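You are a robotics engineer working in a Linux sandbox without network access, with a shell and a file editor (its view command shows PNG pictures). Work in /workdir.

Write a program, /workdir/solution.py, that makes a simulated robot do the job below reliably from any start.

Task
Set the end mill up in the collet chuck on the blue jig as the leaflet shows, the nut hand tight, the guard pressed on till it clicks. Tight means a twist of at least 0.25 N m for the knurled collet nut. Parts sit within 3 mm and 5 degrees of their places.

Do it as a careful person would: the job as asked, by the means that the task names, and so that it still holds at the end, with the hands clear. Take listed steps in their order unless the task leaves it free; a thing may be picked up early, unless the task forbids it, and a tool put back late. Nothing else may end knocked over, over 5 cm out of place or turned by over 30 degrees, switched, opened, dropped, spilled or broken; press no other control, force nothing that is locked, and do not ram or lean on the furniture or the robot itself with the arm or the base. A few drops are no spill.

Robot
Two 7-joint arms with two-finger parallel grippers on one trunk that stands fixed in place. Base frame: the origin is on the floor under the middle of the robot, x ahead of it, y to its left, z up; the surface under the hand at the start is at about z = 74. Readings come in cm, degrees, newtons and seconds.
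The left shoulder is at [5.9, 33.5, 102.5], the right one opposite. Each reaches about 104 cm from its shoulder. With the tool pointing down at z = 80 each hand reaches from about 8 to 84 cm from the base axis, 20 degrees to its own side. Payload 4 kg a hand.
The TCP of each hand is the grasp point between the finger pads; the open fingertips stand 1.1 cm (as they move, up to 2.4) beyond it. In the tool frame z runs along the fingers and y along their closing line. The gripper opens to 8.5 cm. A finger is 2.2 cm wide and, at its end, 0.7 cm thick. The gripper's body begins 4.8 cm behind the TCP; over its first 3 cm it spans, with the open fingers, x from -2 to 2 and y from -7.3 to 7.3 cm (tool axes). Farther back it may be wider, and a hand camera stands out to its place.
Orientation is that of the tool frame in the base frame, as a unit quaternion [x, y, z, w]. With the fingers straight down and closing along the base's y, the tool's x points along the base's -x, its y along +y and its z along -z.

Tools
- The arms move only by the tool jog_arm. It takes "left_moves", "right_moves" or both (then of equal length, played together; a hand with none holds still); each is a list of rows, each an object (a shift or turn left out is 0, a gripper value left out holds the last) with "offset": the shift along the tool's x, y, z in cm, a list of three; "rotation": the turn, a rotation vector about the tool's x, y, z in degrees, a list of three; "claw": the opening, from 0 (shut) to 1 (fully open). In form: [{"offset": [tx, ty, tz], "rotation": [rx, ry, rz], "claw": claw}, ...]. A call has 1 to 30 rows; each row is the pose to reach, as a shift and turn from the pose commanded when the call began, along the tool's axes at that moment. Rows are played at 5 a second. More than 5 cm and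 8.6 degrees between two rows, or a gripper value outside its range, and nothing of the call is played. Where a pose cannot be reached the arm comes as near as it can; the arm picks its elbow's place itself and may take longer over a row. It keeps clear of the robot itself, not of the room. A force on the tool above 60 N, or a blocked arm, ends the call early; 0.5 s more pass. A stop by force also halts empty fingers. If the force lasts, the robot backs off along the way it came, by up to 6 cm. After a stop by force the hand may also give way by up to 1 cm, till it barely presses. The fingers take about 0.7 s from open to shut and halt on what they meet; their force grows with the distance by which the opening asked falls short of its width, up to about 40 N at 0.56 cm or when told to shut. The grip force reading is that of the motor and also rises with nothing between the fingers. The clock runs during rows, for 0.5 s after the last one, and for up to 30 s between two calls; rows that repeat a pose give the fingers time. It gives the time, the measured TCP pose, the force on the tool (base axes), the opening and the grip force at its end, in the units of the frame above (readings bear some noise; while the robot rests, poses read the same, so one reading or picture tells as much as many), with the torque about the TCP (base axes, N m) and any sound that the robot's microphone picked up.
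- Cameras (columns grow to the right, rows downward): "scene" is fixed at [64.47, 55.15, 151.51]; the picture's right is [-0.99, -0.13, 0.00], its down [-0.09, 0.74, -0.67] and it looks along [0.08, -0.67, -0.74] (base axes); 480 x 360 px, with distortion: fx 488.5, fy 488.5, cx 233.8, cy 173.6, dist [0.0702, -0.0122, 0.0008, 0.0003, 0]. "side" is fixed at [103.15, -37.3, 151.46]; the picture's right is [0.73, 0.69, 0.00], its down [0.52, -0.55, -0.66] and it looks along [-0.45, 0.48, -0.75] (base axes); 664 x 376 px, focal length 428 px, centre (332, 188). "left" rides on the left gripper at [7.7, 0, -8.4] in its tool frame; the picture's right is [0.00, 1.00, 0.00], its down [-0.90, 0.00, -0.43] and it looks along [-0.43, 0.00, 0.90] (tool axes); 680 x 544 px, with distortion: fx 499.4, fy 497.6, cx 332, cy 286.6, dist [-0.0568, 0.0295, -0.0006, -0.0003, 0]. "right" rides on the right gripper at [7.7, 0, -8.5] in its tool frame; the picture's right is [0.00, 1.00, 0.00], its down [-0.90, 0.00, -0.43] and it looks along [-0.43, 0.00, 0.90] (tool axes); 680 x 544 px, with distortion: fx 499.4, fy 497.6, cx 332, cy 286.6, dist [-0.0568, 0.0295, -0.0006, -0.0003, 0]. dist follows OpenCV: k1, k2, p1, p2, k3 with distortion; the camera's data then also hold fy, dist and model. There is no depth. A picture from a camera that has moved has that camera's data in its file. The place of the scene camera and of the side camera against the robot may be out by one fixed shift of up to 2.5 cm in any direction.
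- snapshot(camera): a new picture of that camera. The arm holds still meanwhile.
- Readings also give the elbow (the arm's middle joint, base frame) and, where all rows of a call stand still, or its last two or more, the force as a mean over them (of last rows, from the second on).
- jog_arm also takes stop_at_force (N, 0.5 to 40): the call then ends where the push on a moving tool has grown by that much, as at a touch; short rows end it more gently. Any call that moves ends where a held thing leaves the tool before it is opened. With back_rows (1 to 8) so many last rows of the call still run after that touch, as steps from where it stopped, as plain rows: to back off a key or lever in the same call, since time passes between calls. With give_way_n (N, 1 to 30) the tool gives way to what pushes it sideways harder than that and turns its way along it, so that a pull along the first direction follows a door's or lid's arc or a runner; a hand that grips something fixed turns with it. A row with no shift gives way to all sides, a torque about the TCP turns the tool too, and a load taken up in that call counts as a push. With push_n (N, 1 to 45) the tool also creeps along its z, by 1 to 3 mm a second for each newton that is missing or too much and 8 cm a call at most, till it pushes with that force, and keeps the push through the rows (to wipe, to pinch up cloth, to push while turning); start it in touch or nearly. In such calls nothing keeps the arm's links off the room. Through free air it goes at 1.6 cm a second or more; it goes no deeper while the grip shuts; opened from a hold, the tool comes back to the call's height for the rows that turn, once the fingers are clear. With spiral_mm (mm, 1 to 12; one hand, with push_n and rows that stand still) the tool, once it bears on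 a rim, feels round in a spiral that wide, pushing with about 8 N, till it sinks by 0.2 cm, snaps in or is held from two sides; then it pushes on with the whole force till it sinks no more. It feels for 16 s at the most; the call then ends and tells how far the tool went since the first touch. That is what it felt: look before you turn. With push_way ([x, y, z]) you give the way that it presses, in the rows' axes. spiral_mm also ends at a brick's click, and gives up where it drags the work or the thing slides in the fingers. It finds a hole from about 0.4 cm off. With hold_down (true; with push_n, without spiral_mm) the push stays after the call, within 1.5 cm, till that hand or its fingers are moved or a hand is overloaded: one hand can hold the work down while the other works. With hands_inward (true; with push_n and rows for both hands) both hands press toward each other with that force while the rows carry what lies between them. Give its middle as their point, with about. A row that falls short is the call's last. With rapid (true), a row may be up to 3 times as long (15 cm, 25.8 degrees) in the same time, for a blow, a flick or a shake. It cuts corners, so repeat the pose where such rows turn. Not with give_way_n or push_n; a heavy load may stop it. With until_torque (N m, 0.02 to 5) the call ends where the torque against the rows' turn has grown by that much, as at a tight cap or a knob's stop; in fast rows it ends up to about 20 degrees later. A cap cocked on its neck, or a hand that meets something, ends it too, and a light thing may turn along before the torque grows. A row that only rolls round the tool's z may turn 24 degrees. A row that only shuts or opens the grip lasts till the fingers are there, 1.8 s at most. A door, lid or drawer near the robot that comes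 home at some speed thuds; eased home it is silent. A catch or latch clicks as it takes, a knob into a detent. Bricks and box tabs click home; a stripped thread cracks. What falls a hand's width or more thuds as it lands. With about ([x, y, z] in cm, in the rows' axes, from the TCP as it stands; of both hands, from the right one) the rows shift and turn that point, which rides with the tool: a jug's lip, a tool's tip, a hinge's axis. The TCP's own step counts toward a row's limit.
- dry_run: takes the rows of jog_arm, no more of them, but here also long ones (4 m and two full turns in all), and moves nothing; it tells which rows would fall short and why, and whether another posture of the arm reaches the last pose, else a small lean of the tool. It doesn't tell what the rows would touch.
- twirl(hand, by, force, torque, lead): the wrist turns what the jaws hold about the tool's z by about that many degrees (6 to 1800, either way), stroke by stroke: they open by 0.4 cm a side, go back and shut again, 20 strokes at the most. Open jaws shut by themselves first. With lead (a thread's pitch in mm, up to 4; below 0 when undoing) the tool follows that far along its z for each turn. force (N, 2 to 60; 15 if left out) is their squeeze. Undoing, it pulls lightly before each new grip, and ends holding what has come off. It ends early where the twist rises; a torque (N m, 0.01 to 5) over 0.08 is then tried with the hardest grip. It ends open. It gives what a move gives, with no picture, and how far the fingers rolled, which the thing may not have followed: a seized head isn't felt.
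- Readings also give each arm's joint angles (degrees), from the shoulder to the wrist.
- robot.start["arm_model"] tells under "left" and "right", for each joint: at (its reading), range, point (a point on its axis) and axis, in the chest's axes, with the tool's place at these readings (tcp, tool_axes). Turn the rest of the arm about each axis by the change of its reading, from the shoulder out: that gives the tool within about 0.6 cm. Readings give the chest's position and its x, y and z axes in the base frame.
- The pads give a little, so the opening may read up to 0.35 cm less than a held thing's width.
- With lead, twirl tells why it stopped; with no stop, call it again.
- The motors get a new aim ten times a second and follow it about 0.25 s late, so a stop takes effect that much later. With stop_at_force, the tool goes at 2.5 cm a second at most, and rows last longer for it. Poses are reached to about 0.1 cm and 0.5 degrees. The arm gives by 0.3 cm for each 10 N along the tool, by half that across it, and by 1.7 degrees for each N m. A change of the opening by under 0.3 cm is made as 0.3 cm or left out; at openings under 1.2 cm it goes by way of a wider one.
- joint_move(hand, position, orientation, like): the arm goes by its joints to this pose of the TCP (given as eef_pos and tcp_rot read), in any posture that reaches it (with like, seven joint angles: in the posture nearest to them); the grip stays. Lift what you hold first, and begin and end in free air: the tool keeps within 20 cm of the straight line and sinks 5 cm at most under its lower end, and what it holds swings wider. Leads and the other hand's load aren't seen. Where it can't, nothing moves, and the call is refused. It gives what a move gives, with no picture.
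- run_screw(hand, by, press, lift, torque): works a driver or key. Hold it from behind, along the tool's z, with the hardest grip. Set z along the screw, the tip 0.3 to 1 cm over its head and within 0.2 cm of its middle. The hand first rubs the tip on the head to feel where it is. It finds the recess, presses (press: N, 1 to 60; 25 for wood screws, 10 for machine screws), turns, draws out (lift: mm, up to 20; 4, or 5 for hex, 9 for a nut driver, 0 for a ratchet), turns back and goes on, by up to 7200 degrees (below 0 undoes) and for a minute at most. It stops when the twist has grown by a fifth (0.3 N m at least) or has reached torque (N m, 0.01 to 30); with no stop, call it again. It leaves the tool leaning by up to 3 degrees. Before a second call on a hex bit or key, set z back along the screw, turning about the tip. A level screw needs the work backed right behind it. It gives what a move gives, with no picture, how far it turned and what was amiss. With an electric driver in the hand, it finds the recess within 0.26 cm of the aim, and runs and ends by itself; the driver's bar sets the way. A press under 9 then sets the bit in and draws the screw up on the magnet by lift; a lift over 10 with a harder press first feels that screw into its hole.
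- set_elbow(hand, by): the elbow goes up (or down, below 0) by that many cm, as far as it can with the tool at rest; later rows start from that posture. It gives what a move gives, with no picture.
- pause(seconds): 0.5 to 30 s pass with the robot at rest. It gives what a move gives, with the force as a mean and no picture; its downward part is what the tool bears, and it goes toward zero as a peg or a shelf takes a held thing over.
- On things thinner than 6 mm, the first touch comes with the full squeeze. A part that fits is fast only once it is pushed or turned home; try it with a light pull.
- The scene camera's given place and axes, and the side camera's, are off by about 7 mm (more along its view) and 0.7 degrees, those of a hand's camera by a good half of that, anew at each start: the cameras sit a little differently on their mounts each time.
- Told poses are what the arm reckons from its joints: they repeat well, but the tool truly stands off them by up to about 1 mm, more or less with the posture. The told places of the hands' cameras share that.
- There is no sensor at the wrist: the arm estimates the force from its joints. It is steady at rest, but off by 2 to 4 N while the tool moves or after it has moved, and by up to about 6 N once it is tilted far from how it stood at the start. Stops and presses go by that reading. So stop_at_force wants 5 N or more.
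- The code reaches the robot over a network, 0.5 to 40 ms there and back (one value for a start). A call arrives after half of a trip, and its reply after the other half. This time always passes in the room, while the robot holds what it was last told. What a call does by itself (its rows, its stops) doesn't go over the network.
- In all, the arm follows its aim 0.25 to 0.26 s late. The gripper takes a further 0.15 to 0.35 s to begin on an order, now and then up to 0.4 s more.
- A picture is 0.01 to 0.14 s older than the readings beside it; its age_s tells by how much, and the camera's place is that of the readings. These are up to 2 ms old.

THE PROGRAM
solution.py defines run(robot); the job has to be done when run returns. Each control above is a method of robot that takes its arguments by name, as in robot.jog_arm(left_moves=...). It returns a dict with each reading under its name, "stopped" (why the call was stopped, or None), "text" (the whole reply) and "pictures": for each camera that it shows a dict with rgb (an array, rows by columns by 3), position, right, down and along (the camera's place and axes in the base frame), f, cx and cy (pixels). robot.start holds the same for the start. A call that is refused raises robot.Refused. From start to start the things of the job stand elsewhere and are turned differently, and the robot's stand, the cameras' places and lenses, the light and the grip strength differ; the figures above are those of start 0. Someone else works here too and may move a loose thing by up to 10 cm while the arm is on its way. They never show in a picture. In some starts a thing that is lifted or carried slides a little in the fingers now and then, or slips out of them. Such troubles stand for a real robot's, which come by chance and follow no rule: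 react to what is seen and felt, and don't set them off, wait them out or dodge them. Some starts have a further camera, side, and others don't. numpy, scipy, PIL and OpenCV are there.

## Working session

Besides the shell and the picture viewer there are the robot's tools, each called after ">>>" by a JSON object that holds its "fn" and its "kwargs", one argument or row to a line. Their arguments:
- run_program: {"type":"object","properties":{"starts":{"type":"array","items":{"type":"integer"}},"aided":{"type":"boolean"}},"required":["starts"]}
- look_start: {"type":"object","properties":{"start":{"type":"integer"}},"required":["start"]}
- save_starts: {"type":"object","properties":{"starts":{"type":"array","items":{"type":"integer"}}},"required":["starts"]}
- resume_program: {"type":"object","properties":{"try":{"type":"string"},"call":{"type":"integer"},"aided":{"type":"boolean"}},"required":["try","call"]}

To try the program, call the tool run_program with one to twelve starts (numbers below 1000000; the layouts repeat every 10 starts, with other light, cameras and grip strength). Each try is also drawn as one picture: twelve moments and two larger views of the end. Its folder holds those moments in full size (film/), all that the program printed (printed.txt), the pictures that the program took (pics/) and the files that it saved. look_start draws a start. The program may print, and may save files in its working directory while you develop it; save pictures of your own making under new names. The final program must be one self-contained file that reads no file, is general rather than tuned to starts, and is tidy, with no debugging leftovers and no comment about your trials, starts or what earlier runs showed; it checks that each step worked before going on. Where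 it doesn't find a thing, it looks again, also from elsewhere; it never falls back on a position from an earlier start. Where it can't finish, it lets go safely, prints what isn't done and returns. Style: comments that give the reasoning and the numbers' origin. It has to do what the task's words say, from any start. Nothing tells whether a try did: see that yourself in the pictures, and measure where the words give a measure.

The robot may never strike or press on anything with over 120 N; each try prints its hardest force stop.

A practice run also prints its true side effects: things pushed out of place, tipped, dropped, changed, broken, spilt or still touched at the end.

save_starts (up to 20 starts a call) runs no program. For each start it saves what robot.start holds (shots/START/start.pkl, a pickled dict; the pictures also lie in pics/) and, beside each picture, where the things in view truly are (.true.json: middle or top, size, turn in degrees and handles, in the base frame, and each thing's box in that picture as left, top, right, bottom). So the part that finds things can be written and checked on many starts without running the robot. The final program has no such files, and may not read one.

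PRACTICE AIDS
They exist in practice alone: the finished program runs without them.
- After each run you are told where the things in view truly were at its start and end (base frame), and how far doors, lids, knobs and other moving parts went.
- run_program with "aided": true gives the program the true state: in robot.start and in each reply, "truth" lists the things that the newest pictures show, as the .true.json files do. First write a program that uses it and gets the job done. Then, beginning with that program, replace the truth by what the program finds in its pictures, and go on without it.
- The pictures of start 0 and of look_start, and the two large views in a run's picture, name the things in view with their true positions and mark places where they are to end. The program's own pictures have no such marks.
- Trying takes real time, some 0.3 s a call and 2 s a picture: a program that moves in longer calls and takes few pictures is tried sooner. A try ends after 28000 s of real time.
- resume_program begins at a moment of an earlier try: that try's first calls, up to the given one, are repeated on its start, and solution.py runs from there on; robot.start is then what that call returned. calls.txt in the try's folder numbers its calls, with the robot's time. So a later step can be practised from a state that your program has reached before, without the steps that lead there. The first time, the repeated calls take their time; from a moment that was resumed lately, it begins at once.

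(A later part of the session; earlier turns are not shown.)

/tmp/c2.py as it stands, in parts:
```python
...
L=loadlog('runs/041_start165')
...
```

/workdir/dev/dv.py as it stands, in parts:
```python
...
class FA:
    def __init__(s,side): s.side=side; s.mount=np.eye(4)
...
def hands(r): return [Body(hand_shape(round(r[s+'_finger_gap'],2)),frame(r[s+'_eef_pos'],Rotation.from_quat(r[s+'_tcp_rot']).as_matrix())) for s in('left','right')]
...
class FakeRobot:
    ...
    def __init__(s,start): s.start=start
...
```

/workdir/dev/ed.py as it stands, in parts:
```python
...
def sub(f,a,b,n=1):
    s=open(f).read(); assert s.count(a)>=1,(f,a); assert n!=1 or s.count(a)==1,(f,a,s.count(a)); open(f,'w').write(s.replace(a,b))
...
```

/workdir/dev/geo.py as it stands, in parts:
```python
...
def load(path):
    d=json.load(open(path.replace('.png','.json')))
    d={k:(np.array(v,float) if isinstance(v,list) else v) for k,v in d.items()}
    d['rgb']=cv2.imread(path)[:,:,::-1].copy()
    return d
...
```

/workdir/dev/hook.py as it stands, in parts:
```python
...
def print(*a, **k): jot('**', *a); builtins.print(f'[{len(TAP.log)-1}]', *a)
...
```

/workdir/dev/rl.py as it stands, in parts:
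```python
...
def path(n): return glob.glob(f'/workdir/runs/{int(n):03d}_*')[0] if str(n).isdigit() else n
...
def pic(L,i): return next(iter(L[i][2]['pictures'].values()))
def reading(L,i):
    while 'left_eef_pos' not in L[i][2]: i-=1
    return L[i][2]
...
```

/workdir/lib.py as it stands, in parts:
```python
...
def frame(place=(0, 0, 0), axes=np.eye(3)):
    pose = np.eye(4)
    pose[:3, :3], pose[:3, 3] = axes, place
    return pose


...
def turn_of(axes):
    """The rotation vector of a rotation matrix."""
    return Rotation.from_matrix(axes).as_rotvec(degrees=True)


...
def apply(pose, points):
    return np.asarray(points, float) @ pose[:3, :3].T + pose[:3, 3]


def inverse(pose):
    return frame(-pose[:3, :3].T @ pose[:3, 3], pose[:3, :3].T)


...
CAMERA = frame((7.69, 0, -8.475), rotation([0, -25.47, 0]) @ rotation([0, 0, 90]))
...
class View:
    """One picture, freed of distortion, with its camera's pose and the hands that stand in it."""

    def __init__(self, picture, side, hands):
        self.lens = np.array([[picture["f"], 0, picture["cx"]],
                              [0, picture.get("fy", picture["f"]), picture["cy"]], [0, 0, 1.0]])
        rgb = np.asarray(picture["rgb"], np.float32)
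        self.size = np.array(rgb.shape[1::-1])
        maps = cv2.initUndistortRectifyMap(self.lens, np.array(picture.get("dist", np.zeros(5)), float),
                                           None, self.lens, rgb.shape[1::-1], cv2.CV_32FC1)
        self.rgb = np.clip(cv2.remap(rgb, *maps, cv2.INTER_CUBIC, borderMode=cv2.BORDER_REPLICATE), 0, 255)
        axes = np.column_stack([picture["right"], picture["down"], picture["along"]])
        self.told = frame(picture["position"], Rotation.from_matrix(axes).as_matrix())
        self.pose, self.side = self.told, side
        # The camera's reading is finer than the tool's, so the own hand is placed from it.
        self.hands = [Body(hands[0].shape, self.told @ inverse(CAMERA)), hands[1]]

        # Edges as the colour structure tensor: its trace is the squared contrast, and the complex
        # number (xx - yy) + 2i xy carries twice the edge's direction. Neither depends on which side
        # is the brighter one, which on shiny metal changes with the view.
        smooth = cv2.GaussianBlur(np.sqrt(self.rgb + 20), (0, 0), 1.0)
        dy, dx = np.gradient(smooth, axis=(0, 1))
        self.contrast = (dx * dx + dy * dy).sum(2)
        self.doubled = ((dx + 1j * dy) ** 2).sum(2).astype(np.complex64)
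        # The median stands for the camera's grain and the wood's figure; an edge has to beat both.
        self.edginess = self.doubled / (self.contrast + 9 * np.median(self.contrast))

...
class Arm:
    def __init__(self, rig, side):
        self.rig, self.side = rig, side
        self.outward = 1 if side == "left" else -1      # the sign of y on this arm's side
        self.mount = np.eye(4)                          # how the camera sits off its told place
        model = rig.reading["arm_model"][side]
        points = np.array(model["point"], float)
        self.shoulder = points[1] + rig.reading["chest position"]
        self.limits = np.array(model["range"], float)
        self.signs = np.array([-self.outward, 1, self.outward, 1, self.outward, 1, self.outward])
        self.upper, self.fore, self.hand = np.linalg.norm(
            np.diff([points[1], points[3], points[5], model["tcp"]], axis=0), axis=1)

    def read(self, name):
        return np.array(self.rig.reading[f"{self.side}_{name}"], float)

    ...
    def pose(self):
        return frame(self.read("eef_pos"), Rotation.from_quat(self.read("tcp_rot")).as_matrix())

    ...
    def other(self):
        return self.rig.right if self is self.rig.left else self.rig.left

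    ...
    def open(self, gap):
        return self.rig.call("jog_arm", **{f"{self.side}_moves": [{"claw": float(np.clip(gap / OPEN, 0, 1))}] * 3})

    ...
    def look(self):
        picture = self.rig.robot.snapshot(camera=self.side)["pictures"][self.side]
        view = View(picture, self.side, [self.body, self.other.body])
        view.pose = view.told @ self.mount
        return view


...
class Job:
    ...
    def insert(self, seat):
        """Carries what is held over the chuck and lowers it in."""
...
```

```bash
cd /workdir; sed -n 370,740p src/60_job.py
```

```text
        ways = [pose]
        if part.name == "collet" and abs(pose[2, 2]) < 0.9:     # either end may go on top
            ways.append(flipped(part.shape, pose))
        plans = [(plan, way) for way in ways for plan in (*self.plans_to_seat(part, way), *self.plans_to_lay(part, way))
                 if np.isfinite(plan.cost)]
        if not plans:
            return None
        best, way = min(plans, key=lambda pair: pair[0].cost)
        self.things[part.name] = Body(part.shape, way)
        note("plan", best.cost, best.arm.side, heading_of(best.grip[:3, 2]), best.grip, "then", best.goal @ inverse(way) @ best.grip)
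        return best

    def openings(self, part):
        """The shifts that would bring a part into the open, the best first."""
        pose, others, options = self.things[part.name].pose, self.others(part.name), []
        skin, axis = apply(pose, part.shape.skin), pose[:3, 2]
        # The middles of the two fingers, for each level line across the part on which they might close.
        lines = np.array([level(heading) for heading in range(0, 180, 10) if abs(level(heading) @ axis) < 0.1])
        jaws = skin.mean(0) + (part.width + PLAY + 1.4) / 2 * np.array([lines, -lines])
        for shift in (length * level(heading) for length in (3, 5, 8, 12) for heading in range(0, 360, 10)):
            free = min(distances(skin + share * shift, others).min() for share in np.linspace(0.1, 1, 10)) > -0.15
            if free and (skin + shift)[:, 0].min() > TABLE_FRONT + 5:
                room = distances((jaws + shift).reshape(-1, 3), others).reshape(2, -1).min(0).max()
                # Room for the jaws counts most, and being near enough for the hand to come from any side;
                # then a short push, and along its axis, so that it does not roll on.
                far, rolling = max((skin + shift)[:, 0].mean() - 70, 0), abs(np.cross(unit(shift), axis)[2])
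                options.append((far - 6 * min(room, 2.5) + np.linalg.norm(shift) / 4 + 2 * rolling, shift))
        return [shift for _, shift in sorted(options, key=lambda option: option[0])]

    def pushes(self, part, shift):
        """The ways to push a part by a shift with the shut fingertips: their cost, the arm, its first and last pose."""
        body, tips, way = self.things[part.name], hand_shape(0).skin, unit(shift)
        skin = apply(body.pose, part.shape.skin)
        for heading, tilt, aside in itertools.product(steps(150, 15), (15, 35, 53), steps(1.4, 0.7)):
            axes = tool_axes(heading, tilt)
            first = frame(skin.mean(0) + aside * np.cross(UP, way) - finger_reach(0) * axes[:, 2], axes)
            first = shifted(first, (skin[:, 2].min() + 0.3 - apply(first, tips)[:, 2].min()) * UP)
            if distances(apply(first, tips), [body]).min() > -0.15:         # they would slip past it
                continue
            while distances(apply(first, tips), [body]).min() < 0.4:
                first = shifted(first, -0.3 * way)
            if any(np.linalg.norm((pose - first)[:3, 3]) < 1.5 for pose in self.shunned):
                continue
            arm = self.rig.left if first[1, 3] > 0 else self.rig.right
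            stops = [shifted(first, share * (shift + 0.5 * way)) for share in (0, 0.33, 0.67, 1)]
            costs = list(itertools.takewhile(np.isfinite, (self.awkwardness(arm, part, stop, shut=True) for stop in stops)))
            if len(costs) == len(stops):
                yield max(costs) + 3 * abs(aside) + tilt / 5, arm, first, stops[-1]

    # ----------------------------------------------------------------------- picking

    def nudge(self, part):
        """Pushes a part that the jaws can't get round out into the open, to be looked for afresh."""
        pushes = next(filter(None, (list(self.pushes(part, shift)) for shift in self.openings(part))), None)
        self.forget(part.name)
        self.racked.discard(part.name)
        if not pushes:
            raise Trouble(f"there is no room to take the {part.name}")
        _, arm, first, last = min(pushes, key=lambda push: push[0])
        note(part.name, "nudge", first, last)
        self.go(arm, shifted(first, 14 * UP))
        arm.open(0)
        self.shunned.append(first)      # if it has to be pushed again, then from another place
        for pose in (first, last):
            if arm.move(pose, 0.5, stop_at_force=TOUCH)["stopped"]:
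                break
        self.last_seen[part.name] = arm.pose
        arm.move(shifted(arm.pose, 0.5 * unit(first[:3, 3] - last[:3, 3])))

    def pick(self, part, plan):
        """Takes the part; gives the pose that it is bound for."""
        _, arm, grip, _ = plan
        self.watch(arm.other)
        view = self.look_from(arm, shifted(grip, max(12, TABLE + 17 - grip[2, 3]) * UP))
        self.take_stock(view)
        self.measure(view, part, 1.5 if part.name in self.racked else 0.5)
        plan = self.plan(part)
        if plan is None:
            raise Trouble(f"there is less room round the {part.name} than it seemed")
        _, arm, grip, goal = plan
        before = self.things[part.name].pose
        held = inverse(grip) @ before
        # The fingers stop a little over its highest point for a last look: someone may have moved it.
        over = max(apply(before, part.shape.skin)[:, 2].max() + 2 - apply(grip, hand_shape(part.width).skin)[:, 2].min(), 3)
        arm.open(part.width + PLAY)
        self.go(arm, shifted(grip, max(over, arm.pose[2, 3] - grip[2, 3]) * UP))
        arm.move(shifted(grip, over * UP), 1, stop_at_force=TOUCH)
        self.measure(arm.look(), part, 0.4)
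        grip = shifted(grip, (self.things[part.name].pose - before)[:3, 3] * (1, 1, 0))
        arm.move(shifted(grip, (over - 1) * UP))
        arm.move(grip, step=0.4, stop_at_force=TOUCH)
        self.forget(part.name)
        self.racked.discard(part.name)
        if apart(arm.pose, grip)[0] > 0.5:
            self.shunned.append(grip)
            raise Trouble(f"the hand touched something on its way to the {part.name}")
        arm.open(0)
        note(part.name, "gap", arm.gap)
        if abs(arm.gap - part.width) > 0.35:
            arm.open(part.width + PLAY)
            self.shunned.append(grip)
            raise Trouble(f"the jaws missed the {part.name}")
        self.load, self.futile = Load(arm, part, held, arm.pose), []
        if before[2, 2] < 0.9:      # held off its middle it may swing down, so it is turned only where there is room for that
            arm.move(shifted(arm.pose, max(TABLE + 14 + part.length - arm.pose[2, 3], 5) * UP), 2)
            self.check_hold()
        return goal

    def check_hold(self):
        if self.load and self.load.arm.gap < self.load.part.width - 0.45:
            (arm, part, _, _), self.load = self.load, None
            self.last_seen[part.name] = arm.pose
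            note(part.name, "slipped", arm.pose)
            raise Trouble(f"the {part.name} slipped out of the fingers")

    # ----------------------------------------------------------------------- placing

    def let_go(self):
        (arm, part, _, _), self.load = self.load, None
        arm.open(part.width + PLAY)
        self.last_seen[part.name] = arm.pose

    def lower(self, *way, feel=False):
        """Lowers what is held through some poses till it bears; gives how far it is then above the last one."""
        arm, held = self.load.arm, self.load.held
        for pose in way:
            if arm.move(pose @ inverse(held), 0.25, stop_at_force=TOUCH)["stopped"]:
                break
        self.check_hold()
        note(self.load.part.name, "lowered", arm.pose @ held, "to go", (arm.pose @ held - way[-1])[:3, 3], arm.read("ft_force"))
        if feel and (arm.pose @ held - way[-1])[2, 3] > 1.15:       # higher than the keys stand: it is on a rim
            arm.play([arm.pose] * 3, push_n=TOUCH, spiral_mm=4, push_way=(-arm.pose[2, :3]).tolist())
            self.check_hold()
            note(self.load.part.name, "felt", arm.pose @ held, "to go", (arm.pose @ held - way[-1])[:3, 3], arm.read("ft_force"))
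        return (arm.pose @ held - way[-1])[2, 3]

    def set_down(self, pose):
        self.carry(shifted(pose, (self.load.part.length + 1) * UP))
        self.lower(pose, feel=pose[2, 2] > 0.9)
        self.let_go()

    def lay_down(self, goal):
        _, part, held, _ = self.load
        skin = np.vstack([part.shape.skin, apply(inverse(held), hand_shape(part.width).skin)])
        self.set_down(shifted(goal, (TABLE + 0.15 - apply(goal, skin)[:, 2].min()) * UP))
        self.laid[part.name] += 1

    def put_back(self):
        """Takes a part that is still in the fingers back to where it came from."""
        if self.load:
            self.rig.call("pause", seconds=0.5)
            self.check_hold()
            arm, part, held, origin = self.load
            home = self.last_seen[part.name]
            # If it has swung too far to be set down as it was, the hand at least goes back as it came.
            self.set_down(home if np.isfinite(self.awkwardness(arm, part, home @ inverse(held))) else origin @ held)

    def chuck_views(self, arm, hiding):
        """Both hands' views of the chuck, each set right by the jig in it."""
        return [register(each.look(), self.things["jig"], self.others("jig") + hiding) for each in (arm, arm.other)]

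    def sight(self):
        """Measures how the part lies in the fingers, where it may have slid or swung."""
        arm, part, held, _ = self.load
        views = self.chuck_views(arm, [Body(part.shape, arm.pose @ held)])
        tool, others = views[0].hands[0].pose, self.others()
        # The flat jaws keep its axis in the plane between them.
        held = turned(held, swing_to(held[:3, 2], held[:3, 2] * (1, 0, 1)), pads(part))
        pose = tool @ shifted(held, (0, -held[1, 3], 0))
        across, axis = np.cross(tool[:3, 1], pose[:3, 2]), pose[:3, 2]
        about = frame(apply(tool, pads(part)), np.column_stack([across, tool[:3, 1], axis]))
        for swing, slide in ((12, 1.2), (60, 2.4)):
            poses = [turned(pose, turn * tool[:3, 1], about[:3, 3]) for turn in steps(swing, 1.5)]
            found, _ = search(views, part.shape, poses, grid((axis, slide, 0.1), (across, slide / 2, 0.1)), others)
            found, score = refine(views, Body(part.shape, respin(views[0], part.shape, found, others, 12)), others,
                                  [0.3, 0.04, 0.3, 0.3, 3, 0.01], about)
            note(part.name, "held", score, found, apply(found, -part.length * UP), "expected", apply(pose, -part.length * UP))
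            if score > max(part.least, 0.35):
                self.load = self.load._replace(held=inverse(arm.pose) @ found)
                return
        raise Trouble(f"the {part.name} is not to be made out in the fingers")

    def line_up(self, seat):
        """Brings what is held upright over the chuck by sight; gives the seat to go for."""
        arm, part, _, _ = self.load

        def cost(pose, watched):
            return self.awkwardness(arm, part, shifted(pose, 0.7 * UP) @ inverse(self.load.held), watched)

        for _ in range(6):
            self.carry(hover(part, seat))
            self.watch(arm.other)
            self.check_hold()
            self.sight()
            if not np.isfinite(cost(seat, False)):      # it has swung: the hand has to come from another side
                _, _, seat = min(self.seatings(part), key=lambda seating: seating[0] + cost(seating[2], True))
            if not np.isfinite(cost(seat, False)):
                break
            pose, goal = arm.pose @ self.load.held, hover(part, seat)
            if np.linalg.norm((pose - goal)[:3, 3] / (0.4, 0.4, 1)) < 1 and apart(pose, goal)[1] < 4:
                return seat
        raise Trouble(f"the {part.name} hangs askew in the fingers")

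    def find_keys(self, end, short):
        """Tries the holder at other turns, as its slots take the keys only within 1.5 degrees; leaves it at the best."""
        def lower_at(spin):
            spun = end @ frame(axes=rotation(spin * UP))
            self.load.arm.move(shifted(spun, 1.6 * UP) @ inverse(self.load.held))
            return self.lower(spun)

        shorts = {0: short}
        for spin in (2.5, -2.5, 5, -5):
            shorts[spin] = lower_at(spin)
            if shorts[spin] < HOME:
                return
        lower_at(min(shorts, key=shorts.get))

    def insert(self, seat):
        """Carries what is held over the chuck and lowers it in."""
        arm, part, _, _ = self.load
        for misses in range(8):
            seat = self.line_up(seat)
            # The collet goes in deeper than the fingers can follow; it drops the rest.
            end = shifted(seat, (0.7 if part.name == "collet" else -0.1) * UP)
            # The way halts just before the mouth and the seat, so that the arm meets them on its aim.
            # The narrowest mouth, the collet's, takes the mill from 0.13 cm off, which is about as well
            # as it is seen. Feeling round may wring a part from the fingers, so looking again comes first.
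            short = self.lower(shifted(hover(part, seat), -1.5 * UP), shifted(end, 1.6 * UP), end, feel=misses > 1)
            on_keys = part.name == "holder" and HOME <= short < 1.6
            if on_keys:
                self.find_keys(end, short)
            if on_keys or short < HOME:
                return self.let_go()
            arm.move(shifted(arm.pose, (hover(part, seat)[2, 3] - end[2, 3] - short) * UP), 1.5)
        self.shunned.append(arm.pose)
        raise Trouble(f"the {part.name} does not go in")

    def inspect(self, arm, part, sunk=0.0, over=0.28):
        """Looks for the part in the chuck from two sides, notes it if it is there, and tells whether it sits right."""
        seat = shifted(self.seat(part), -sunk * UP)
        self.go(arm, viewpoint(seat[:3, 3] - UP, 21, tool_axes(-25 * arm.outward, 55)))
        self.watch(arm.other)
        arm.clear_view()
        views = self.chuck_views(arm, [Body(part.shape, seat)])
        pose, score = self.fit(views, part, seat, 0.4, (-0.6, 4))
        if score < part.least and part.name == "nut":           # it may hang on the mill's tip like a hat
            hanging = shifted(self.things["jig"].pose, (part.mouth + 0.2) * UP)
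            pose, score = fit_cocked(views, NUT, hanging, -part.length / 2, self.others("nut"))
        off = pose[:3, 3] - seat[:3, 3]
        note(part.name, "inspected", score, pose, off)
        if score < part.least:
            return False
        self.things[part.name] = Body(part.shape, pose)
        # The task allows 0.3 cm and 5 degrees. Sideways, a part that is down is held by its bore.
        right = -0.28 < off[2] < over and pose[2, 2] > np.cos(np.radians(4))
        if right and part.name not in self.placed:
            self.placed.append(part.name)
        return right

    def install(self, part):
        self.futile.append(apply(self.things[part.name].pose, part.shape.middle))
        plan = self.plan(part)
        if plan is None:
            return self.nudge(part)
        goal = self.pick(part, plan)
        arm = self.load.arm
        if goal[2, 2] < 0.9:
            return self.lay_down(goal)
        self.insert(goal)
        if not self.inspect(arm, part):
            raise Trouble(f"the {part.name} does not sit right")

    def tighten(self, nut):
        """Screws the nut down in quarter turns about its own axis, till it resists."""
        arm, seat = self.rig.right, shifted(self.seat(nut), -0.3 * UP)
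        gone = firm = 0

        def grip(heading, sink=0.0):
            return shifted(frame(seat[:3, 3]) @ grip_on(nut, heading, 28), -sink * UP)

        self.watch(arm.other)
        self.go(arm, shifted(grip(30), 9 * UP))
        arm.open(nut.width + 1.4)
        if arm.move(grip(30), 0.5, stop_at_force=TOUCH)["stopped"]:
            raise Trouble("the hand touched something on its way to the nut")
        # It is down after three turns: twelve strokes. A weak grip may then slip without the twist
        # being felt; the pads hold about 0.02 N m for each newton, so from 13 N on that is tight too.
        for _ in range(24):
            arm.move(grip(75))
            arm.open(0)
            squeeze = float(arm.read("gripper_force"))
            if abs(arm.gap - nut.width) > 0.35 or squeeze < 13:
                arm.open(nut.width + 1.4)
                raise Trouble("the jaws do not hold the nut")
            # The twist is estimated from the joints, to within 0.25 N m; so twice the twist needed
            # is asked for, if the grip is up to that. The thread draws 0.15 cm in a turn.
            reply = arm.play([grip(75 - turn, 0.15 * turn / 360) for turn in range(6, 91, 6)],
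                             until_torque=np.clip(squeeze / 65, 0.35, 0.5))
            gone += 75 - heading_of(arm.pose[:3, 2])
            firm += gone > 1080 and "torque" in (reply["stopped"] or "")
            note("stroke", gone, bool(reply["stopped"]), heading_of(arm.pose[:3, 2]), arm.read("moment")[2], arm.gap, squeeze, arm.read("ft_force"))
            arm.open(nut.width + 1.4)
            if firm == 3:
                break
        arm.move(grip(30))
        # Its thread has drawn it down by 0.45 cm, or it has only jammed on top.
        self.tight = self.inspect(arm, nut, 0.45, 0.15)
        if not self.tight:
            raise Trouble("the nut has not come tight")
        self.rig.clicks = 0             # the next one is the guard's

    def press(self, guard):
        """Presses on the guard with the shut fingertips, harder each time, till it clicks."""
        arm, top, axes = self.rig.right, self.things["guard"].pose[:3, 3], tool_axes(25, 25)
        touch = frame(top - axes @ (-0.8, 0, finger_reach(0)), axes)        # the tips' lower edge on its middle
        self.go(arm, shifted(touch, 3 * UP))
        arm.open(0)
        for force in (20, 27, 34):      # push fits take 6 to 30 N
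            arm.move(shifted(touch, 0.6 * UP))
            arm.move(shifted(touch, -1.8 * UP), 0.15, stop_at_force=force)
            note("guard", "pressed", arm.pose[:3, 3] - touch[:3, 3], arm.read("ft_force"))
            if self.rig.clicks:
                break
        arm.move(shifted(touch, 3 * UP))
        self.clicked = self.inspect(arm, guard) and self.rig.clicks > 0
        if not self.clicked:
            raise Trouble("the guard has not clicked home")

    def steps_left(self):
        """What is still to do, in the leaflet's order: each step in words, how often it may fail, and the means to it."""
        if not self.calibrated:
            yield "find the jig", 3, self.get_bearings
        for part in PARTS:
            if part.name not in self.things:
                yield f"find the {part.name}", 4, functools.partial(self.locate, part)
            if part.name not in self.placed:
                yield f"put the {part.name} in place", 12, functools.partial(self.install, part)
            if part.name == "nut" and not self.tight:
                yield "tighten the nut", 4, functools.partial(self.tighten, part)
            if part.name == "guard" and not self.clicked:
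                yield "press the guard on", 3, functools.partial(self.press, part)


def attempt(words, *acts):
    """Does the acts in turn; tells whether they worked out, and prints why if not."""
    try:
        for act in acts:
            act()
    except (Trouble, ValueError, LookupError) as trouble:       # a fit to a picture that shows nothing fails so
        note("" if isinstance(trouble, Trouble) else __import__("traceback").format_exc())
        print(f"To {words}: {trouble}.")
        return False
    return True


def run(robot):
    job, setbacks = Job(robot), Counter()
    for _ in range(80):                 # without a mishap it takes eight steps
        words, patience, act = next(job.steps_left(), (None, 0, None))
        if setbacks[words] >= patience:
            break
        setbacks[words] += not attempt(words, job.put_back, act)
    attempt("put down what is held", job.put_back)
    if job.load:
        job.let_go()
    for arm in job.rig.arms:
        attempt("clear the hands", functools.partial(job.park, arm))
    left = [words for words, _, _ in job.steps_left()]
    print("Not done: " + ", ".join(left) + "." if left else "Done.")
```

```bash
cd /workdir; cat /tmp/c4.py; echo ------; cat /tmp/c2.py; echo -----; cat dev/dv.py; echo ----; cat dev/hook.py; cat build.sh
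```

```text
from dv import *
import glob,json
L=loadlog('runs/041_start165')
for i in [i for i in range(1,60) if L[i][0]=='snapshot']:
    v=mk(L,i); h=hands(reading(L,i))[v.side=='right'].pose; d=inverse(h@CAMERA)@v.told
    print(i,v.side,d[:3,3],turn_of(d[:3,:3]))
for s in range(20):
    st=pickle.load(open(f'shots/{s}/start.pkl','rb')); o=[]
    for k,side in enumerate(('left','right')):
        v=View(st['pictures'][side],side,hands(st)); d=inverse(hands(st)[k].pose@CAMERA)@v.told; o+=[d[:3,3],turn_of(d[:3,:3])]
    print(s,*o)
------
from dv import *
L=loadlog('runs/041_start165')
idx=[i for i in range(1,37) if L[i][0]=='snapshot'][-8:]
for a in ARMS.values(): a.mount=np.eye(4)
V=[mk(L,i) for i in idx]; jig,m=calibrate(V,frame((73.3,2.2,74)))
print(jig[:3,3],{k:v[:3,3] for k,v in m.items()})
ims=[]
for v in V:
    err=v.pose[:3,3]-(v.told@m[v.side])[:3,3]
    f=v.matches(Body(JIG,jig),[],3); mi=f.misses(v,jig)
    p,s=refine([v],Body(JIG,jig),[],[1,1,1,.01,.01,.01])
    print(v.i,v.side,'err',err,'rms',np.sqrt(np.average(np.minimum(mi**2,4),weights=f.weights)).round(2),'free',p[:3,3]-err,round(s,2), pic(L,v.i).get('age_s'))
    ims.append(overlay(v,[Body(JIG,jig)]))
cv2.imwrite('/tmp/a.png',np.vstack([np.hstack([im[:478,:478] for im in ims[i:i+4]]) for i in (0,4)])[...,::-1])
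-----
"""offline views + overlays"""
from rl import *
from lib import *
import lib,time
class FA:
    def __init__(s,side): s.side=side; s.mount=np.eye(4)
ARMS={'left':FA('left'),'right':FA('right')}
def hands(r): return [Body(hand_shape(round(r[s+'_finger_gap'],2)),frame(r[s+'_eef_pos'],Rotation.from_quat(r[s+'_tcp_rot']).as_matrix())) for s in('left','right')]
def mk(L,i):
    side=L[i][1]['camera']; v=View(pic(L,i),side,hands(reading(L,i))[::1 if side=='left' else -1]); v.pose=v.told@ARMS[v.side].mount; v.i=i; return v
def overlay(v,bodies,others=(),size=None,sc=3,mid=None,text=''):
    P=[v.outline(b,[o for o in list(others)+list(bodies) if o is not b]) for b in bodies]
    px=np.concatenate([v.project(p[0]) for p in P]); nm=np.concatenate([p[1] for p in P]); ag=v.agreement(px,nm)
    if mid is None: mid=(px.real.min()+px.real.max())/2+1j*(px.imag.min()+px.imag.max())/2 if len(px) else 340+270j
    if size is None: size=max(np.ptp(px.real),np.ptp(px.imag))+30 if len(px) else 400; sc=480/size
    W=int(size*sc); M=np.array([[sc,0,W/2-sc*mid.real],[0,sc,W/2-sc*mid.imag]])
    im=cv2.warpAffine(v.rgb,M,(W,W),flags=cv2.INTER_CUBIC); im=np.clip(255*(np.maximum(im,0)/255)**.75,0,255).astype(np.uint8)
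    for p,a in zip(px,ag):
        q=M@[p.real,p.imag,1]; cv2.circle(im,(int(q[0]*16),int(q[1]*16)),16,(0,255,0) if a>.4 else (255,0,0),-1,cv2.LINE_AA,4)
    if getattr(v,'pose')[2,1]>0.3: im=im[::-1,::-1].copy()
    cv2.putText(im,f"{getattr(v,'i','')} {text}",(3,14),0,0.5,(255,255,0),1); return im
def showmount():
    for a in ARMS.values(): print(a.side,a.mount[:3,3],turn_of(a.mount[:3,:3]))

def cal(L,idx):
    for a in ARMS.values(): a.mount=np.eye(4)
    V=[mk(L,i) for i in idx]; jig,m=calibrate(V,frame((73.3,2.2,74)))
    for k in m: ARMS[k].mount=m[k]
    print('jig',jig[:3,3],heading_of(jig[:3,0]),np.array([scores([v],Body(JIG,jig),[])[0] for v in V]),np.array([scores([v],Body(v.hands[0].shape,shifted(v.hands[0].pose,v.pose[:3,3]-(v.told@m[v.side])[:3,3])),[])[0] for v in V])); showmount(); return jig
def calc(n,idx=None):
    import os
    L=loadlog(n); f=f'/tmp/cal{n}.pkl'
    if idx is not None or not os.path.exists(f):
        jig=cal(L,idx); pickle.dump((jig,{k:a.mount for k,a in ARMS.items()}),open(f,'wb'))
    jig,m=pickle.load(open(f,'rb'))
    for k in m: ARMS[k].mount=m[k]
    return L,jig
class FakeRobot:
    class Refused(Exception): pass
    def __init__(s,start): s.start=start
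def jobat(n,i,L=None):
    """the Job as it stood at call i of a logged run"""
    L=L or loadlog(n); job=Job(FakeRobot(L[0][2])); job.rig.reading=reading(L,i)
    d,things,mounts=pickle.load(open(path(n)+'/states.pkl','rb'))[i]
    job.__dict__.update(d); job.things={k:Body(getattr(lib,k.upper()),p) for k,p in things.items()}
    for a,m in zip(job.rig.arms,mounts): a.mount=m; ARMS[a.side].mount=m
    return L,job
----

# ---- development hook (not part of the final program)
import pickle, traceback
np.set_printoptions(suppress=True, precision=2, linewidth=200)
import builtins
_NOTES = open('notes.txt', 'w')
def jot(*a, **k): builtins.print(*a, file=_NOTES, flush=True)
def print(*a, **k): jot('**', *a); builtins.print(f'[{len(TAP.log)-1}]', *a)
class Tap:
    def __init__(s, robot):
        s._r = robot; s.Refused = robot.Refused; s.start = robot.start; s.log = [('start', {}, robot.start)]; s.truth = {}; s.states = {}
        s._t(robot.start)
    def _t(s, rep):
        T = rep.get('truth')
        if T:
            for t in (T['things'] if isinstance(T, dict) else T): s.truth[t['name'].split()[-1]] = t
    def __getattr__(s, name):
        def f(**kw):
            try: rep = getattr(s._r, name)(**kw)
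            except s.Refused as e:
                s.log.append((name, kw, {'refused': str(e)})); jot('   >> REFUSED', name, e); raise
            s.log.append((name, kw, rep)); s._t(rep); s.states[len(s.log)-1] = state()
            extra = [l.split('; the commanded')[0] for l in rep['text'].split('\n') if l and not l.startswith(('left_', 'right_', 'time_s', 'chest', 'left joints', 'right joints', 'stops so far'))]
            if extra and name != 'snapshot': jot('   >>', len(s.log) - 1, extra)
            return rep
        return f
    def save(s):
        out = []
        for n, kw, rep in s.log:
            rep = dict(rep)
            if n == 'snapshot' or n == 'start':
                rep['pictures'] = {k: dict(v, rgb=cv2.imencode('.png', np.asarray(v['rgb']))[1]) for k, v in rep['pictures'].items()}
            out.append((n, kw, rep))
        pickle.dump(out, open('log.pkl', 'wb')); pickle.dump(s.states, open('states.pkl', 'wb'))
import time as _time
_t0 = _time.time()
def note(*w):
    def f(x):
        if isinstance(x, np.ndarray) and x.shape == (4, 4):
            return f"@{x[:3,3]} yaw {heading_of(x[:3,0]):.1f} axis {np.degrees(x[:2,2]).round(1) if x[2,2] > .9 else x[:3,2]}"
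        return f"{x:.2f}" if isinstance(x, (float, np.floating)) else str(x)
    T = [TAP.truth[k] for k in w[:2] if isinstance(k, str) and k in TAP.truth]
    jot(f"[{len(TAP.log)-1} {_time.time()-_t0:.0f}s]", *map(f, w), *[f"  T {t['centre']} {t['yaw']} {t['tilt']} {t['foot_top_z']}" for t in T], flush=True)
JOB = None
_init = Job.__init__
def _new(self, robot):
    global JOB
    _init(self, robot); JOB = self
    if globals().get('RESUME'): restore(self, *RESUME)
Job.__init__ = _new
def state():
    if JOB is None: return None
    d = {k: (v.copy() if hasattr(v, 'copy') else v) for k, v in JOB.__dict__.items() if k not in ('rig', 'things', 'load') and not callable(v)}
    return d, {k: b.pose for k, b in JOB.things.items()}, [a.mount for a in JOB.rig.arms]
def restore(job, n, call):
    import glob
    d, things, mounts = pickle.load(open(f'/workdir/runs/{n}/states.pkl', 'rb'))[call]
    job.__dict__.update(d); job.things = {k: Body(globals()[k.upper()], p) for k, p in things.items()}
    for a, m in zip(job.rig.arms, mounts): a.mount = m
_run = run
def run(robot):
    global TAP
    if 'arm_model' not in robot.start: robot.start['arm_model'] = pickle.load(open('/workdir/shots/0/start.pkl', 'rb'))['arm_model']
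    TAP = Tap(robot)
    if 'left_eef_pos' not in robot.start: TAP.start = dict(robot.pause(seconds=0.5), arm_model=robot.start['arm_model'])
    try: _run(TAP)
    finally: TAP.save()
#!/bin/bash
# ./build.sh            final program;  ./build.sh dev [experiment.py]   with logging hook
cd /workdir
cat src/*.py > lib.py
if [ "$1" = dev ]; then cat lib.py $2 dev/hook.py > solution.py; else grep -v -E '^ *note\(|# DEV$' lib.py > solution.py; fi
python3 -m py_compile solution.py && wc -l solution.py
```

```bash
cd /workdir; ls shots; cat > /tmp/c5.py <<'E'
from dv import *
import glob,json,os
for s in sorted(int(x) for x in os.listdir('shots') if x.isdigit()):
    st=pickle.load(open(f'shots/{s}/start.pkl','rb')); o=[]
    for k,side in enumerate(('left','right')):
        v=View(st['pictures'][side],side,hands(st)); d=inverse(hands(st)[k].pose@CAMERA)@v.told; o+=[d[:3,3],turn_of(d[:3,:3]), round(st['pictures'][side]['f']), st['pictures'][side]['rgb'].shape[:2]]
    print(s,*o)
E
./py /tmp/c5.py; ./py /tmp/c4.py | head -30
```

```text
0
1
10
1001
1002
1003
1004
1005
1006
1007
1008
1009
1010
1011
1012
1013
1014
1015
1016
1017
1018
1019
11
12
13
14
15
16
165
17
18
19
2
3
4
5
6
7
8
9
0 [-0.03 -0.02 -0.03] [-0.01  0.05 -0.01] 499 (544, 680) [-0.02 -0.03 -0.02] [ 0.08  0.09 -0.1 ] 499 (544, 680)
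1 [ 0.01 -0.01 -0.02] [ 0.1   0.01 -0.02] 499 (544, 680) [ 0.06 -0.05 -0.03] [0.07 0.02 0.02] 499 (544, 680)
2 [-0.01  0.   -0.03] [-0.1  -0.03 -0.01] 499 (544, 680) [-0.03 -0.03  0.  ] [-0.16  0.    0.02] 499 (544, 680)
3 [ 0.02  0.01 -0.  ] [ 0.08 -0.02  0.07] 499 (544, 680) [-0.03  0.04  0.06] [ 0.11  0.04 -0.01] 499 (544, 680)
4 [-0.06  0.01 -0.03] [-0.01  0.05 -0.08] 499 (544, 680) [-0.02 -0.05  0.05] [-0.08  0.04  0.03] 499 (544, 680)
5 [-0.02  0.07  0.02] [-0.04  0.04 -0.  ] 499 (544, 680) [-0.05  0.04  0.03] [-0.12  0.02  0.02] 499 (544, 680)
6 [0.01 0.01 0.  ] [ 0.01  0.   -0.07] 499 (544, 680) [ 0.04 -0.    0.  ] [-0.03 -0.03  0.01] 499 (544, 680)
7 [ 0.02  0.01 -0.  ] [-0.1  0.  -0.1] 499 (544, 680) [ 0.07  0.02 -0.  ] [-0.11 -0.    0.02] 499 (544, 680)
8 [-0.04  0.03  0.01] [ 0.03 -0.03  0.06] 499 (544, 680) [-0.07 -0.03 -0.03] [-0.01 -0.05  0.1 ] 499 (544, 680)
9 [-0.02 -0.01  0.01] [-0.07 -0.01 -0.03] 499 (544, 680) [-0.01  0.01 -0.02] [ 0.01 -0.02 -0.06] 499 (544, 680)
10 [-0.06 -0.01 -0.01] [ 0.02  0.07 -0.02] 499 (544, 680) [ 0.   -0.07 -0.03] [-0.02  0.03  0.06] 499 (544, 680)
11 [ 0.04  0.01 -0.01] [-0.08  0.04 -0.  ] 499 (544, 680) [ 0.05 -0.01 -0.01] [-0.08  0.08 -0.1 ] 499 (544, 680)
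12 [-0.05 -0.01 -0.02] [-0.12  0.02 -0.14] 499 (544, 680) [-0.04 -0.02 -0.03] [-0.11  0.02 -0.09] 499 (544, 680)
13 [0.05 0.03 0.01] [-0.01 -0.04  0.06] 499 (544, 680) [ 0.09  0.07 -0.01] [-0.01 -0.03  0.03] 499 (544, 680)
14 [0.   0.04 0.04] [-0.01 -0.09  0.03] 499 (544, 680) [-0.06  0.05  0.01] [-0.06 -0.08  0.03] 499 (544, 680)
15 [ 0.01 -0.01  0.  ] [ 0.06 -0.04  0.04] 499 (544, 680) [ 0.02 -0.02 -0.02] [ 0.07 -0.    0.01] 499 (544, 680)
16 [-0.02  0.03  0.01] [-0.05 -0.03 -0.02] 499 (544, 680) [-0.06  0.02 -0.  ] [ 0.03 -0.07 -0.02] 499 (544, 680)
17 [-0.02  0.   -0.  ] [-0.03 -0.03  0.03] 499 (544, 680) [-0.06  0.01  0.02] [ 0.01 -0.05  0.  ] 499 (544, 680)
18 [ 0.02 -0.    0.01] [-0.01  0.    0.04] 499 (544, 680) [0.06 0.04 0.01] [-0.02 -0.02  0.11] 499 (544, 680)
19 [ 0.    0.01 -0.02] [-0.07 -0.02  0.05] 499 (544, 680) [ 0.07  0.02 -0.  ] [ 0.03 -0.11 -0.02] 499 (544, 680)
165 [-0.04  0.04  0.02] [-0.   -0.08 -0.07] 499 (544, 680) [-0.05  0.05  1.1 ] [ 0.02 -0.15 -0.05] 499 (544, 680)
1001 [-0.02  0.02  0.03] [0.03 0.04 0.03] 499 (544, 680) [-0.07  0.    0.01] [ 0.05  0.12 -0.02] 499 (544, 680)
1002 [-0.01 -0.09  0.02] [-0.03 -0.07  0.05] 499 (544, 680) [-0.05  0.01  0.15] [-0.09 -0.01  0.12] 499 (544, 680)
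1003 [-0.01 -0.01 -0.01] [-0.    0.15 -0.  ] 499 (544, 680) [ 0.04 -0.03 -0.  ] [-0.03  0.09 -0.07] 499 (544, 680)
1004 [ 0.   -0.02 -0.05] [-0.04  0.05  0.04] 499 (544, 680) [ 0.07 -0.01 -0.01] [-0.07  0.06 -0.05] 499 (544, 680)
1005 [ 0.03  0.05 -0.01] [ 0.03 -0.01  0.05] 499 (544, 680) [0.   0.04 0.04] [-0.01  0.03  0.04] 499 (544, 680)
1006 [-0.04  0.03  0.02] [ 0.07  0.02 -0.01] 499 (544, 680) [-0.05 -0.   -0.  ] [ 0.01  0.02 -0.03] 499 (544, 680)
1007 [-0.01 -0.15 -0.04] [-0.12  0.05 -0.06] 499 (544, 680) [-0.01 -0.04 -0.06] [-0.05  0.08 -0.05] 499 (544, 680)
1008 [ 0.  0. -0.] [-0.02 -0.03  0.06] 499 (544, 680) [ 0.02 -0.01  0.01] [0.03 0.03 0.09] 499 (544, 680)
1009 [-0.03  0.05  0.02] [0.01 0.07 0.02] 499 (544, 680) [-0.06  0.04  0.01] [-0.01  0.05  0.06] 499 (544, 680)
1010 [ 0.01 -0.03 -0.04] [-0.07  0.04  0.02] 499 (544, 680) [ 0.05 -0.02 -0.01] [-0.09  0.07  0.09] 499 (544, 680)
1011 [-0.04  0.   -0.  ] [-0.13  0.08 -0.  ] 499 (544, 680) [-0.06  0.04 -0.02] [-0.1   0.02  0.03] 499 (544, 680)
1012 [ 0.02 -0.01  0.08] [-0.06  0.13  0.02] 499 (544, 680) [ 0.04  0.02 -0.01] [ 0.02  0.13 -0.03] 499 (544, 680)
1013 [-0.01  0.01 -0.02] [0.05 0.03 0.04] 499 (544, 680) [0.   0.02 0.01] [ 0.07 -0.01  0.02] 499 (544, 680)
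1014 [ 0.01 -0.01  0.  ] [0.   0.06 0.05] 499 (544, 680) [ 0.05  0.01 -0.03] [ 0.04  0.1  -0.01] 499 (544, 680)
1015 [ 0.04  0.01 -0.  ] [ 0.05  0.01 -0.04] 499 (544, 680) [0.03 0.06 0.02] [ 0.08  0.04 -0.07] 499 (544, 680)
1016 [ 0.03 -0.03 -0.03] [-0.01 -0.08 -0.02] 499 (544, 680) [ 0.05 -0.01  0.02] [-0.06 -0.07 -0.  ] 499 (544, 680)
1017 [ 0.02 -0.04  0.03] [-0.04 -0.01 -0.01] 499 (544, 680) [0.08 0.   0.03] [ 0.02  0.02 -0.04] 499 (544, 680)
1018 [-0.02 -0.01  0.03] [ 0.03 -0.04 -0.  ] 499 (544, 680) [-0.02  0.02  0.01] [ 0.08 -0.09  0.03] 499 (544, 680)
1019 [ 0.01 -0.02  0.  ] [-0.04  0.03  0.09] 499 (544, 680) [ 0.03 -0.04 -0.01] [-0.08  0.06  0.09] 499 (544, 680)
2 left [ 0.02 -0.01  0.  ] [-0.03  0.09  0.01]
6 right [ 0.07 -0.03  1.06] [-0.04  0.08 -0.02]
9 left [-0.01 -0.05 -0.02] [-0.04  0.17  0.06]
14 left [ 0.   -0.03  0.02] [-0.06  0.08 -0.04]
18 left [0.02 0.01 0.06] [-0.11 -0.09 -0.06]
21 left [0.01 0.02 0.03] [ 0.02 -0.03 -0.06]
25 right [ 0.09 -0.01  1.04] [-0.02  0.07 -0.01]
29 right [ 0.04 -0.05  1.1 ] [-0.05  0.17 -0.07]
33 right [-0.05 -0.01  1.07] [ 0.06  0.04 -0.02]
36 right [-0.06  0.03  1.09] [ 0.07 -0.11 -0.01]
39 left [ 0.05 -0.01  0.  ] [-0.03  0.14  0.08]
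43 left [-0.02 -0.05  0.  ] [-0.    0.01  0.02]
52 left [-0.01 -0.02  0.01] [ 0.1   0.04 -0.  ]
53 right [-0.03  0.03  1.06] [ 0.09  0.03 -0.1 ]
0 [-0.03 -0.02 -0.03] [-0.01  0.05 -0.01] [-0.02 -0.03 -0.02] [ 0.08  0.09 -0.1 ]
1 [ 0.01 -0.01 -0.02] [ 0.1   0.01 -0.02] [ 0.06 -0.05 -0.03] [0.07 0.02 0.02]
2 [-0.01  0.   -0.03] [-0.1  -0.03 -0.01] [-0.03 -0.03  0.  ] [-0.16  0.    0.02]
3 [ 0.02  0.01 -0.  ] [ 0.08 -0.02  0.07] [-0.03  0.04  0.06] [ 0.11  0.04 -0.01]
4 [-0.06  0.01 -0.03] [-0.01  0.05 -0.08] [-0.02 -0.05  0.05] [-0.08  0.04  0.03]
5 [-0.02  0.07  0.02] [-0.04  0.04 -0.  ] [-0.05  0.04  0.03] [-0.12  0.02  0.02]
6 [0.01 0.01 0.  ] [ 0.01  0.   -0.07] [ 0.04 -0.    0.  ] [-0.03 -0.03  0.01]
7 [ 0.02  0.01 -0.  ] [-0.1  0.  -0.1] [ 0.07  0.02 -0.  ] [-0.11 -0.    0.02]
8 [-0.04  0.03  0.01] [ 0.03 -0.03  0.06] [-0.07 -0.03 -0.03] [-0.01 -0.05  0.1 ]
9 [-0.02 -0.01  0.01] [-0.07 -0.01 -0.03] [-0.01  0.01 -0.02] [ 0.01 -0.02 -0.06]
10 [-0.06 -0.01 -0.01] [ 0.02  0.07 -0.02] [ 0.   -0.07 -0.03] [-0.02  0.03  0.06]
11 [ 0.04  0.01 -0.01] [-0.08  0.04 -0.  ] [ 0.05 -0.01 -0.01] [-0.08  0.08 -0.1 ]
12 [-0.05 -0.01 -0.02] [-0.12  0.02 -0.14] [-0.04 -0.02 -0.03] [-0.11  0.02 -0.09]
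13 [0.05 0.03 0.01] [-0.01 -0.04  0.06] [ 0.09  0.07 -0.01] [-0.01 -0.03  0.03]
14 [0.   0.04 0.04] [-0.01 -0.09  0.03] [-0.06  0.05  0.01] [-0.06 -0.08  0.03]
15 [ 0.01 -0.01  0.  ] [ 0.06 -0.04  0.04] [ 0.02 -0.02 -0.02] [ 0.07 -0.    0.01]
```

```bash
cd /workdir; cat dev/ed.py; cat dev/rl.py; cat /tmp/s1.py
python3 - <<'E'
import sys; sys.path.insert(0,'dev')
from ed import *
sub(V,'''    def __init__(self, picture, side, hands):
''','''    def __init__(self, picture, side, hands, offset):
''')
sub(V,'''        self.told = frame(picture["position"], Rotation.from_matrix(axes).as_matrix())
''','''        self.told = frame(picture["position"] - axes @ offset, Rotation.from_matrix(axes).as_matrix())
''')
sub(A,'''        self.mount = np.eye(4)                          # how the camera sits off its told place
''','''        self.offsets = []                               # how far from CAMERA each picture says it was taken
        self.mount = np.eye(4)                          # how the camera truly sits off CAMERA
''')
sub(A,'''        view = View(picture, self.side, [self.body, self.other.body])
''','''        # The told place may lie a fixed cm off the drawn one, and is then no nearer to the truth; so that is taken out.
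        self.offsets.append(apply(inverse(self.pose @ CAMERA), picture["position"]))
        view = View(picture, self.side, [self.body, self.other.body], np.mean(self.offsets, axis=0))
''')
E
python3 - <<'E'
s=open('/workdir/dev/dv.py').read()
s=s.replace("""v=View(pic(L,i),side,hands(reading(L,i))[::1 if side=='left' else -1]);""","""v=View(pic(L,i),side,hands(reading(L,i))[::1 if side=='left' else -1],offs(L,i,side));""")
s=s.replace("def mk(L,i):","""def offs(L,i,side):
    o=[]
    for j in range(1,i+1):
        if L[j][0]=='snapshot' and L[j][1]['camera']==side:
            r=reading(L,j); o.append(apply(inverse(frame(r[side+'_eef_pos'],Rotation.from_quat(r[side+'_tcp_rot']).as_matrix())@CAMERA),L[j][2]['pictures'][side]['position']))
    return np.mean(o,0)
def mk(L,i):""")
open('/workdir/dev/dv.py','w').write(s)
E
./build.sh; ./py /tmp/c2.py
```

```text
T,V,A,J,H,S=['/workdir/src/'+f for f in ('30_things.py','40_vision.py','50_arm.py','60_job.py','10_head.py','20_shapes.py')]
def sub(f,a,b,n=1):
    s=open(f).read(); assert s.count(a)>=1,(f,a); assert n!=1 or s.count(a)==1,(f,a,s.count(a)); open(f,'w').write(s.replace(a,b))
def cut(f,a,b,new):
    s=open(f).read(); i=s.index(a); j=s.index(b,i) if b else len(s); open(f,'w').write(s[:i]+new+s[j:])
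"""replay-log helpers"""
import sys,pickle,glob; sys.path[:0]=['/workdir','/workdir/dev']
import numpy as np, cv2
from lm import tile
np.set_printoptions(suppress=True,precision=2,linewidth=200)
def path(n): return glob.glob(f'/workdir/runs/{int(n):03d}_*')[0] if str(n).isdigit() else n
def loadlog(n):
    L=pickle.load(open(path(n)+'/log.pkl','rb'))
    for name,kw,rep in L:
        for v in rep.get('pictures',{}).values():
            if v['rgb'].ndim<3: v['rgb']=cv2.imdecode(v['rgb'],1)
    return L
def pic(L,i): return next(iter(L[i][2]['pictures'].values()))
def reading(L,i):
    while 'left_eef_pos' not in L[i][2]: i-=1
    return L[i][2]
def truth(L,i): return {t['name'].split()[-1]:t for t in L[i][2].get('truth',[])}
if __name__=='__main__':
    L=loadlog(sys.argv[1]); idx=eval(sys.argv[4]) if len(sys.argv)>4 else range(len(L)); sc=float(sys.argv[3]); ims=[]
    for i in idx:
        if i>=len(L) or L[i][0]!='snapshot': continue
        im=cv2.resize(pic(L,i)['rgb'],None,fx=sc,fy=sc,interpolation=cv2.INTER_CUBIC if sc>1 else cv2.INTER_AREA)
        cv2.putText(im,f"{i} {L[i][1]['camera']}",(3,14),0,0.5,(255,0,0),1); ims.append(im)
    tile(ims,int(sys.argv[2]),'/tmp/a.png')
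import glob,re,numpy as np,os
runs=sorted(glob.glob('runs/02[2-7]_*')+glob.glob('runs/03[2345]_*')+glob.glob('runs/039_*'))
num=r'\[\s*([-\d.]+)[ ,]+([-\d.]+)[ ,]+([-\d.]+)\s*\]'
for r in runs:
    if not os.path.exists(r+'/notes.txt'): continue
    ls=open(r+'/notes.txt').read().split('\n'); g=None; ngap=0; out=[]
    for i,l in enumerate(ls):
        m=re.match(r'\[(\d+) \d+s\] (\w+) gap',l)
        if m:
            t=re.search('T '+num,l); g=(int(m[1]),np.array(t.groups(),float) if t else None); ngap+=1
        m=re.match(r'\[(\d+) \d+s\] (\w+) slipped @'+num,l)
        if m and g and 'DROPPED' not in ls[i-1]:
            at=np.array(m.groups()[2:],float); end=None
            for k in ls[i+1:]:
                if re.match(r'\[\d+ \d+s\] '+m[2]+' (found|measured|inspected)',k):
                    t=re.search('T '+num+r' (\S+) (\S+)',k)
                    if t: end=np.array(t.groups()[:3],float); tilt=t[5]
                    break
            out.append(f"   {m[2]:7s} pick#{ngap} calls+{int(m[1])-g[0]} from {g[1]} tool at {at} ended {end} tilt {tilt if end is not None else ''} dist {np.linalg.norm((end-at)[:2]) if end is not None else -1:.1f}")
    if out: print(r,'picks',ngap); print('\n'.join(out))
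1656 solution.py
[73.05  2.05 73.91] {'left': array([ 0.04,  0.14, -0.59]), 'right': array([-0.02, -0.08, -1.  ])}
9 left err [-0.    0.01 -0.05] rms 0.73 free [73.05  2.03 73.98] 0.84 0.025
14 left err [-0.05  0.08  0.03] rms 0.95 free [73.13  1.96 73.8 ] 0.83 0.033
18 left err [ 0.08  0.08 -0.03] rms 0.71 free [72.97  1.96 73.94] 0.86 0.018
21 left err [0.15 0.03 0.07] rms 0.78 free [72.9   2.01 73.83] 0.84 0.029
25 right err [ 0.01 -0.1  -0.08] rms 0.81 free [73.04  2.14 74.02] 0.85 0.05
29 right err [-0.01 -0.1   0.06] rms 0.99 free [73.12  2.15 73.72] 0.83 0.027
33 right err [-0.08 -0.03 -0.05] rms 0.74 free [73.13  2.07 73.97] 0.89 0.038
36 right err [-0.11  0.03  0.05] rms 0.79 free [73.21  2.1  73.8 ] 0.86 0.044
```

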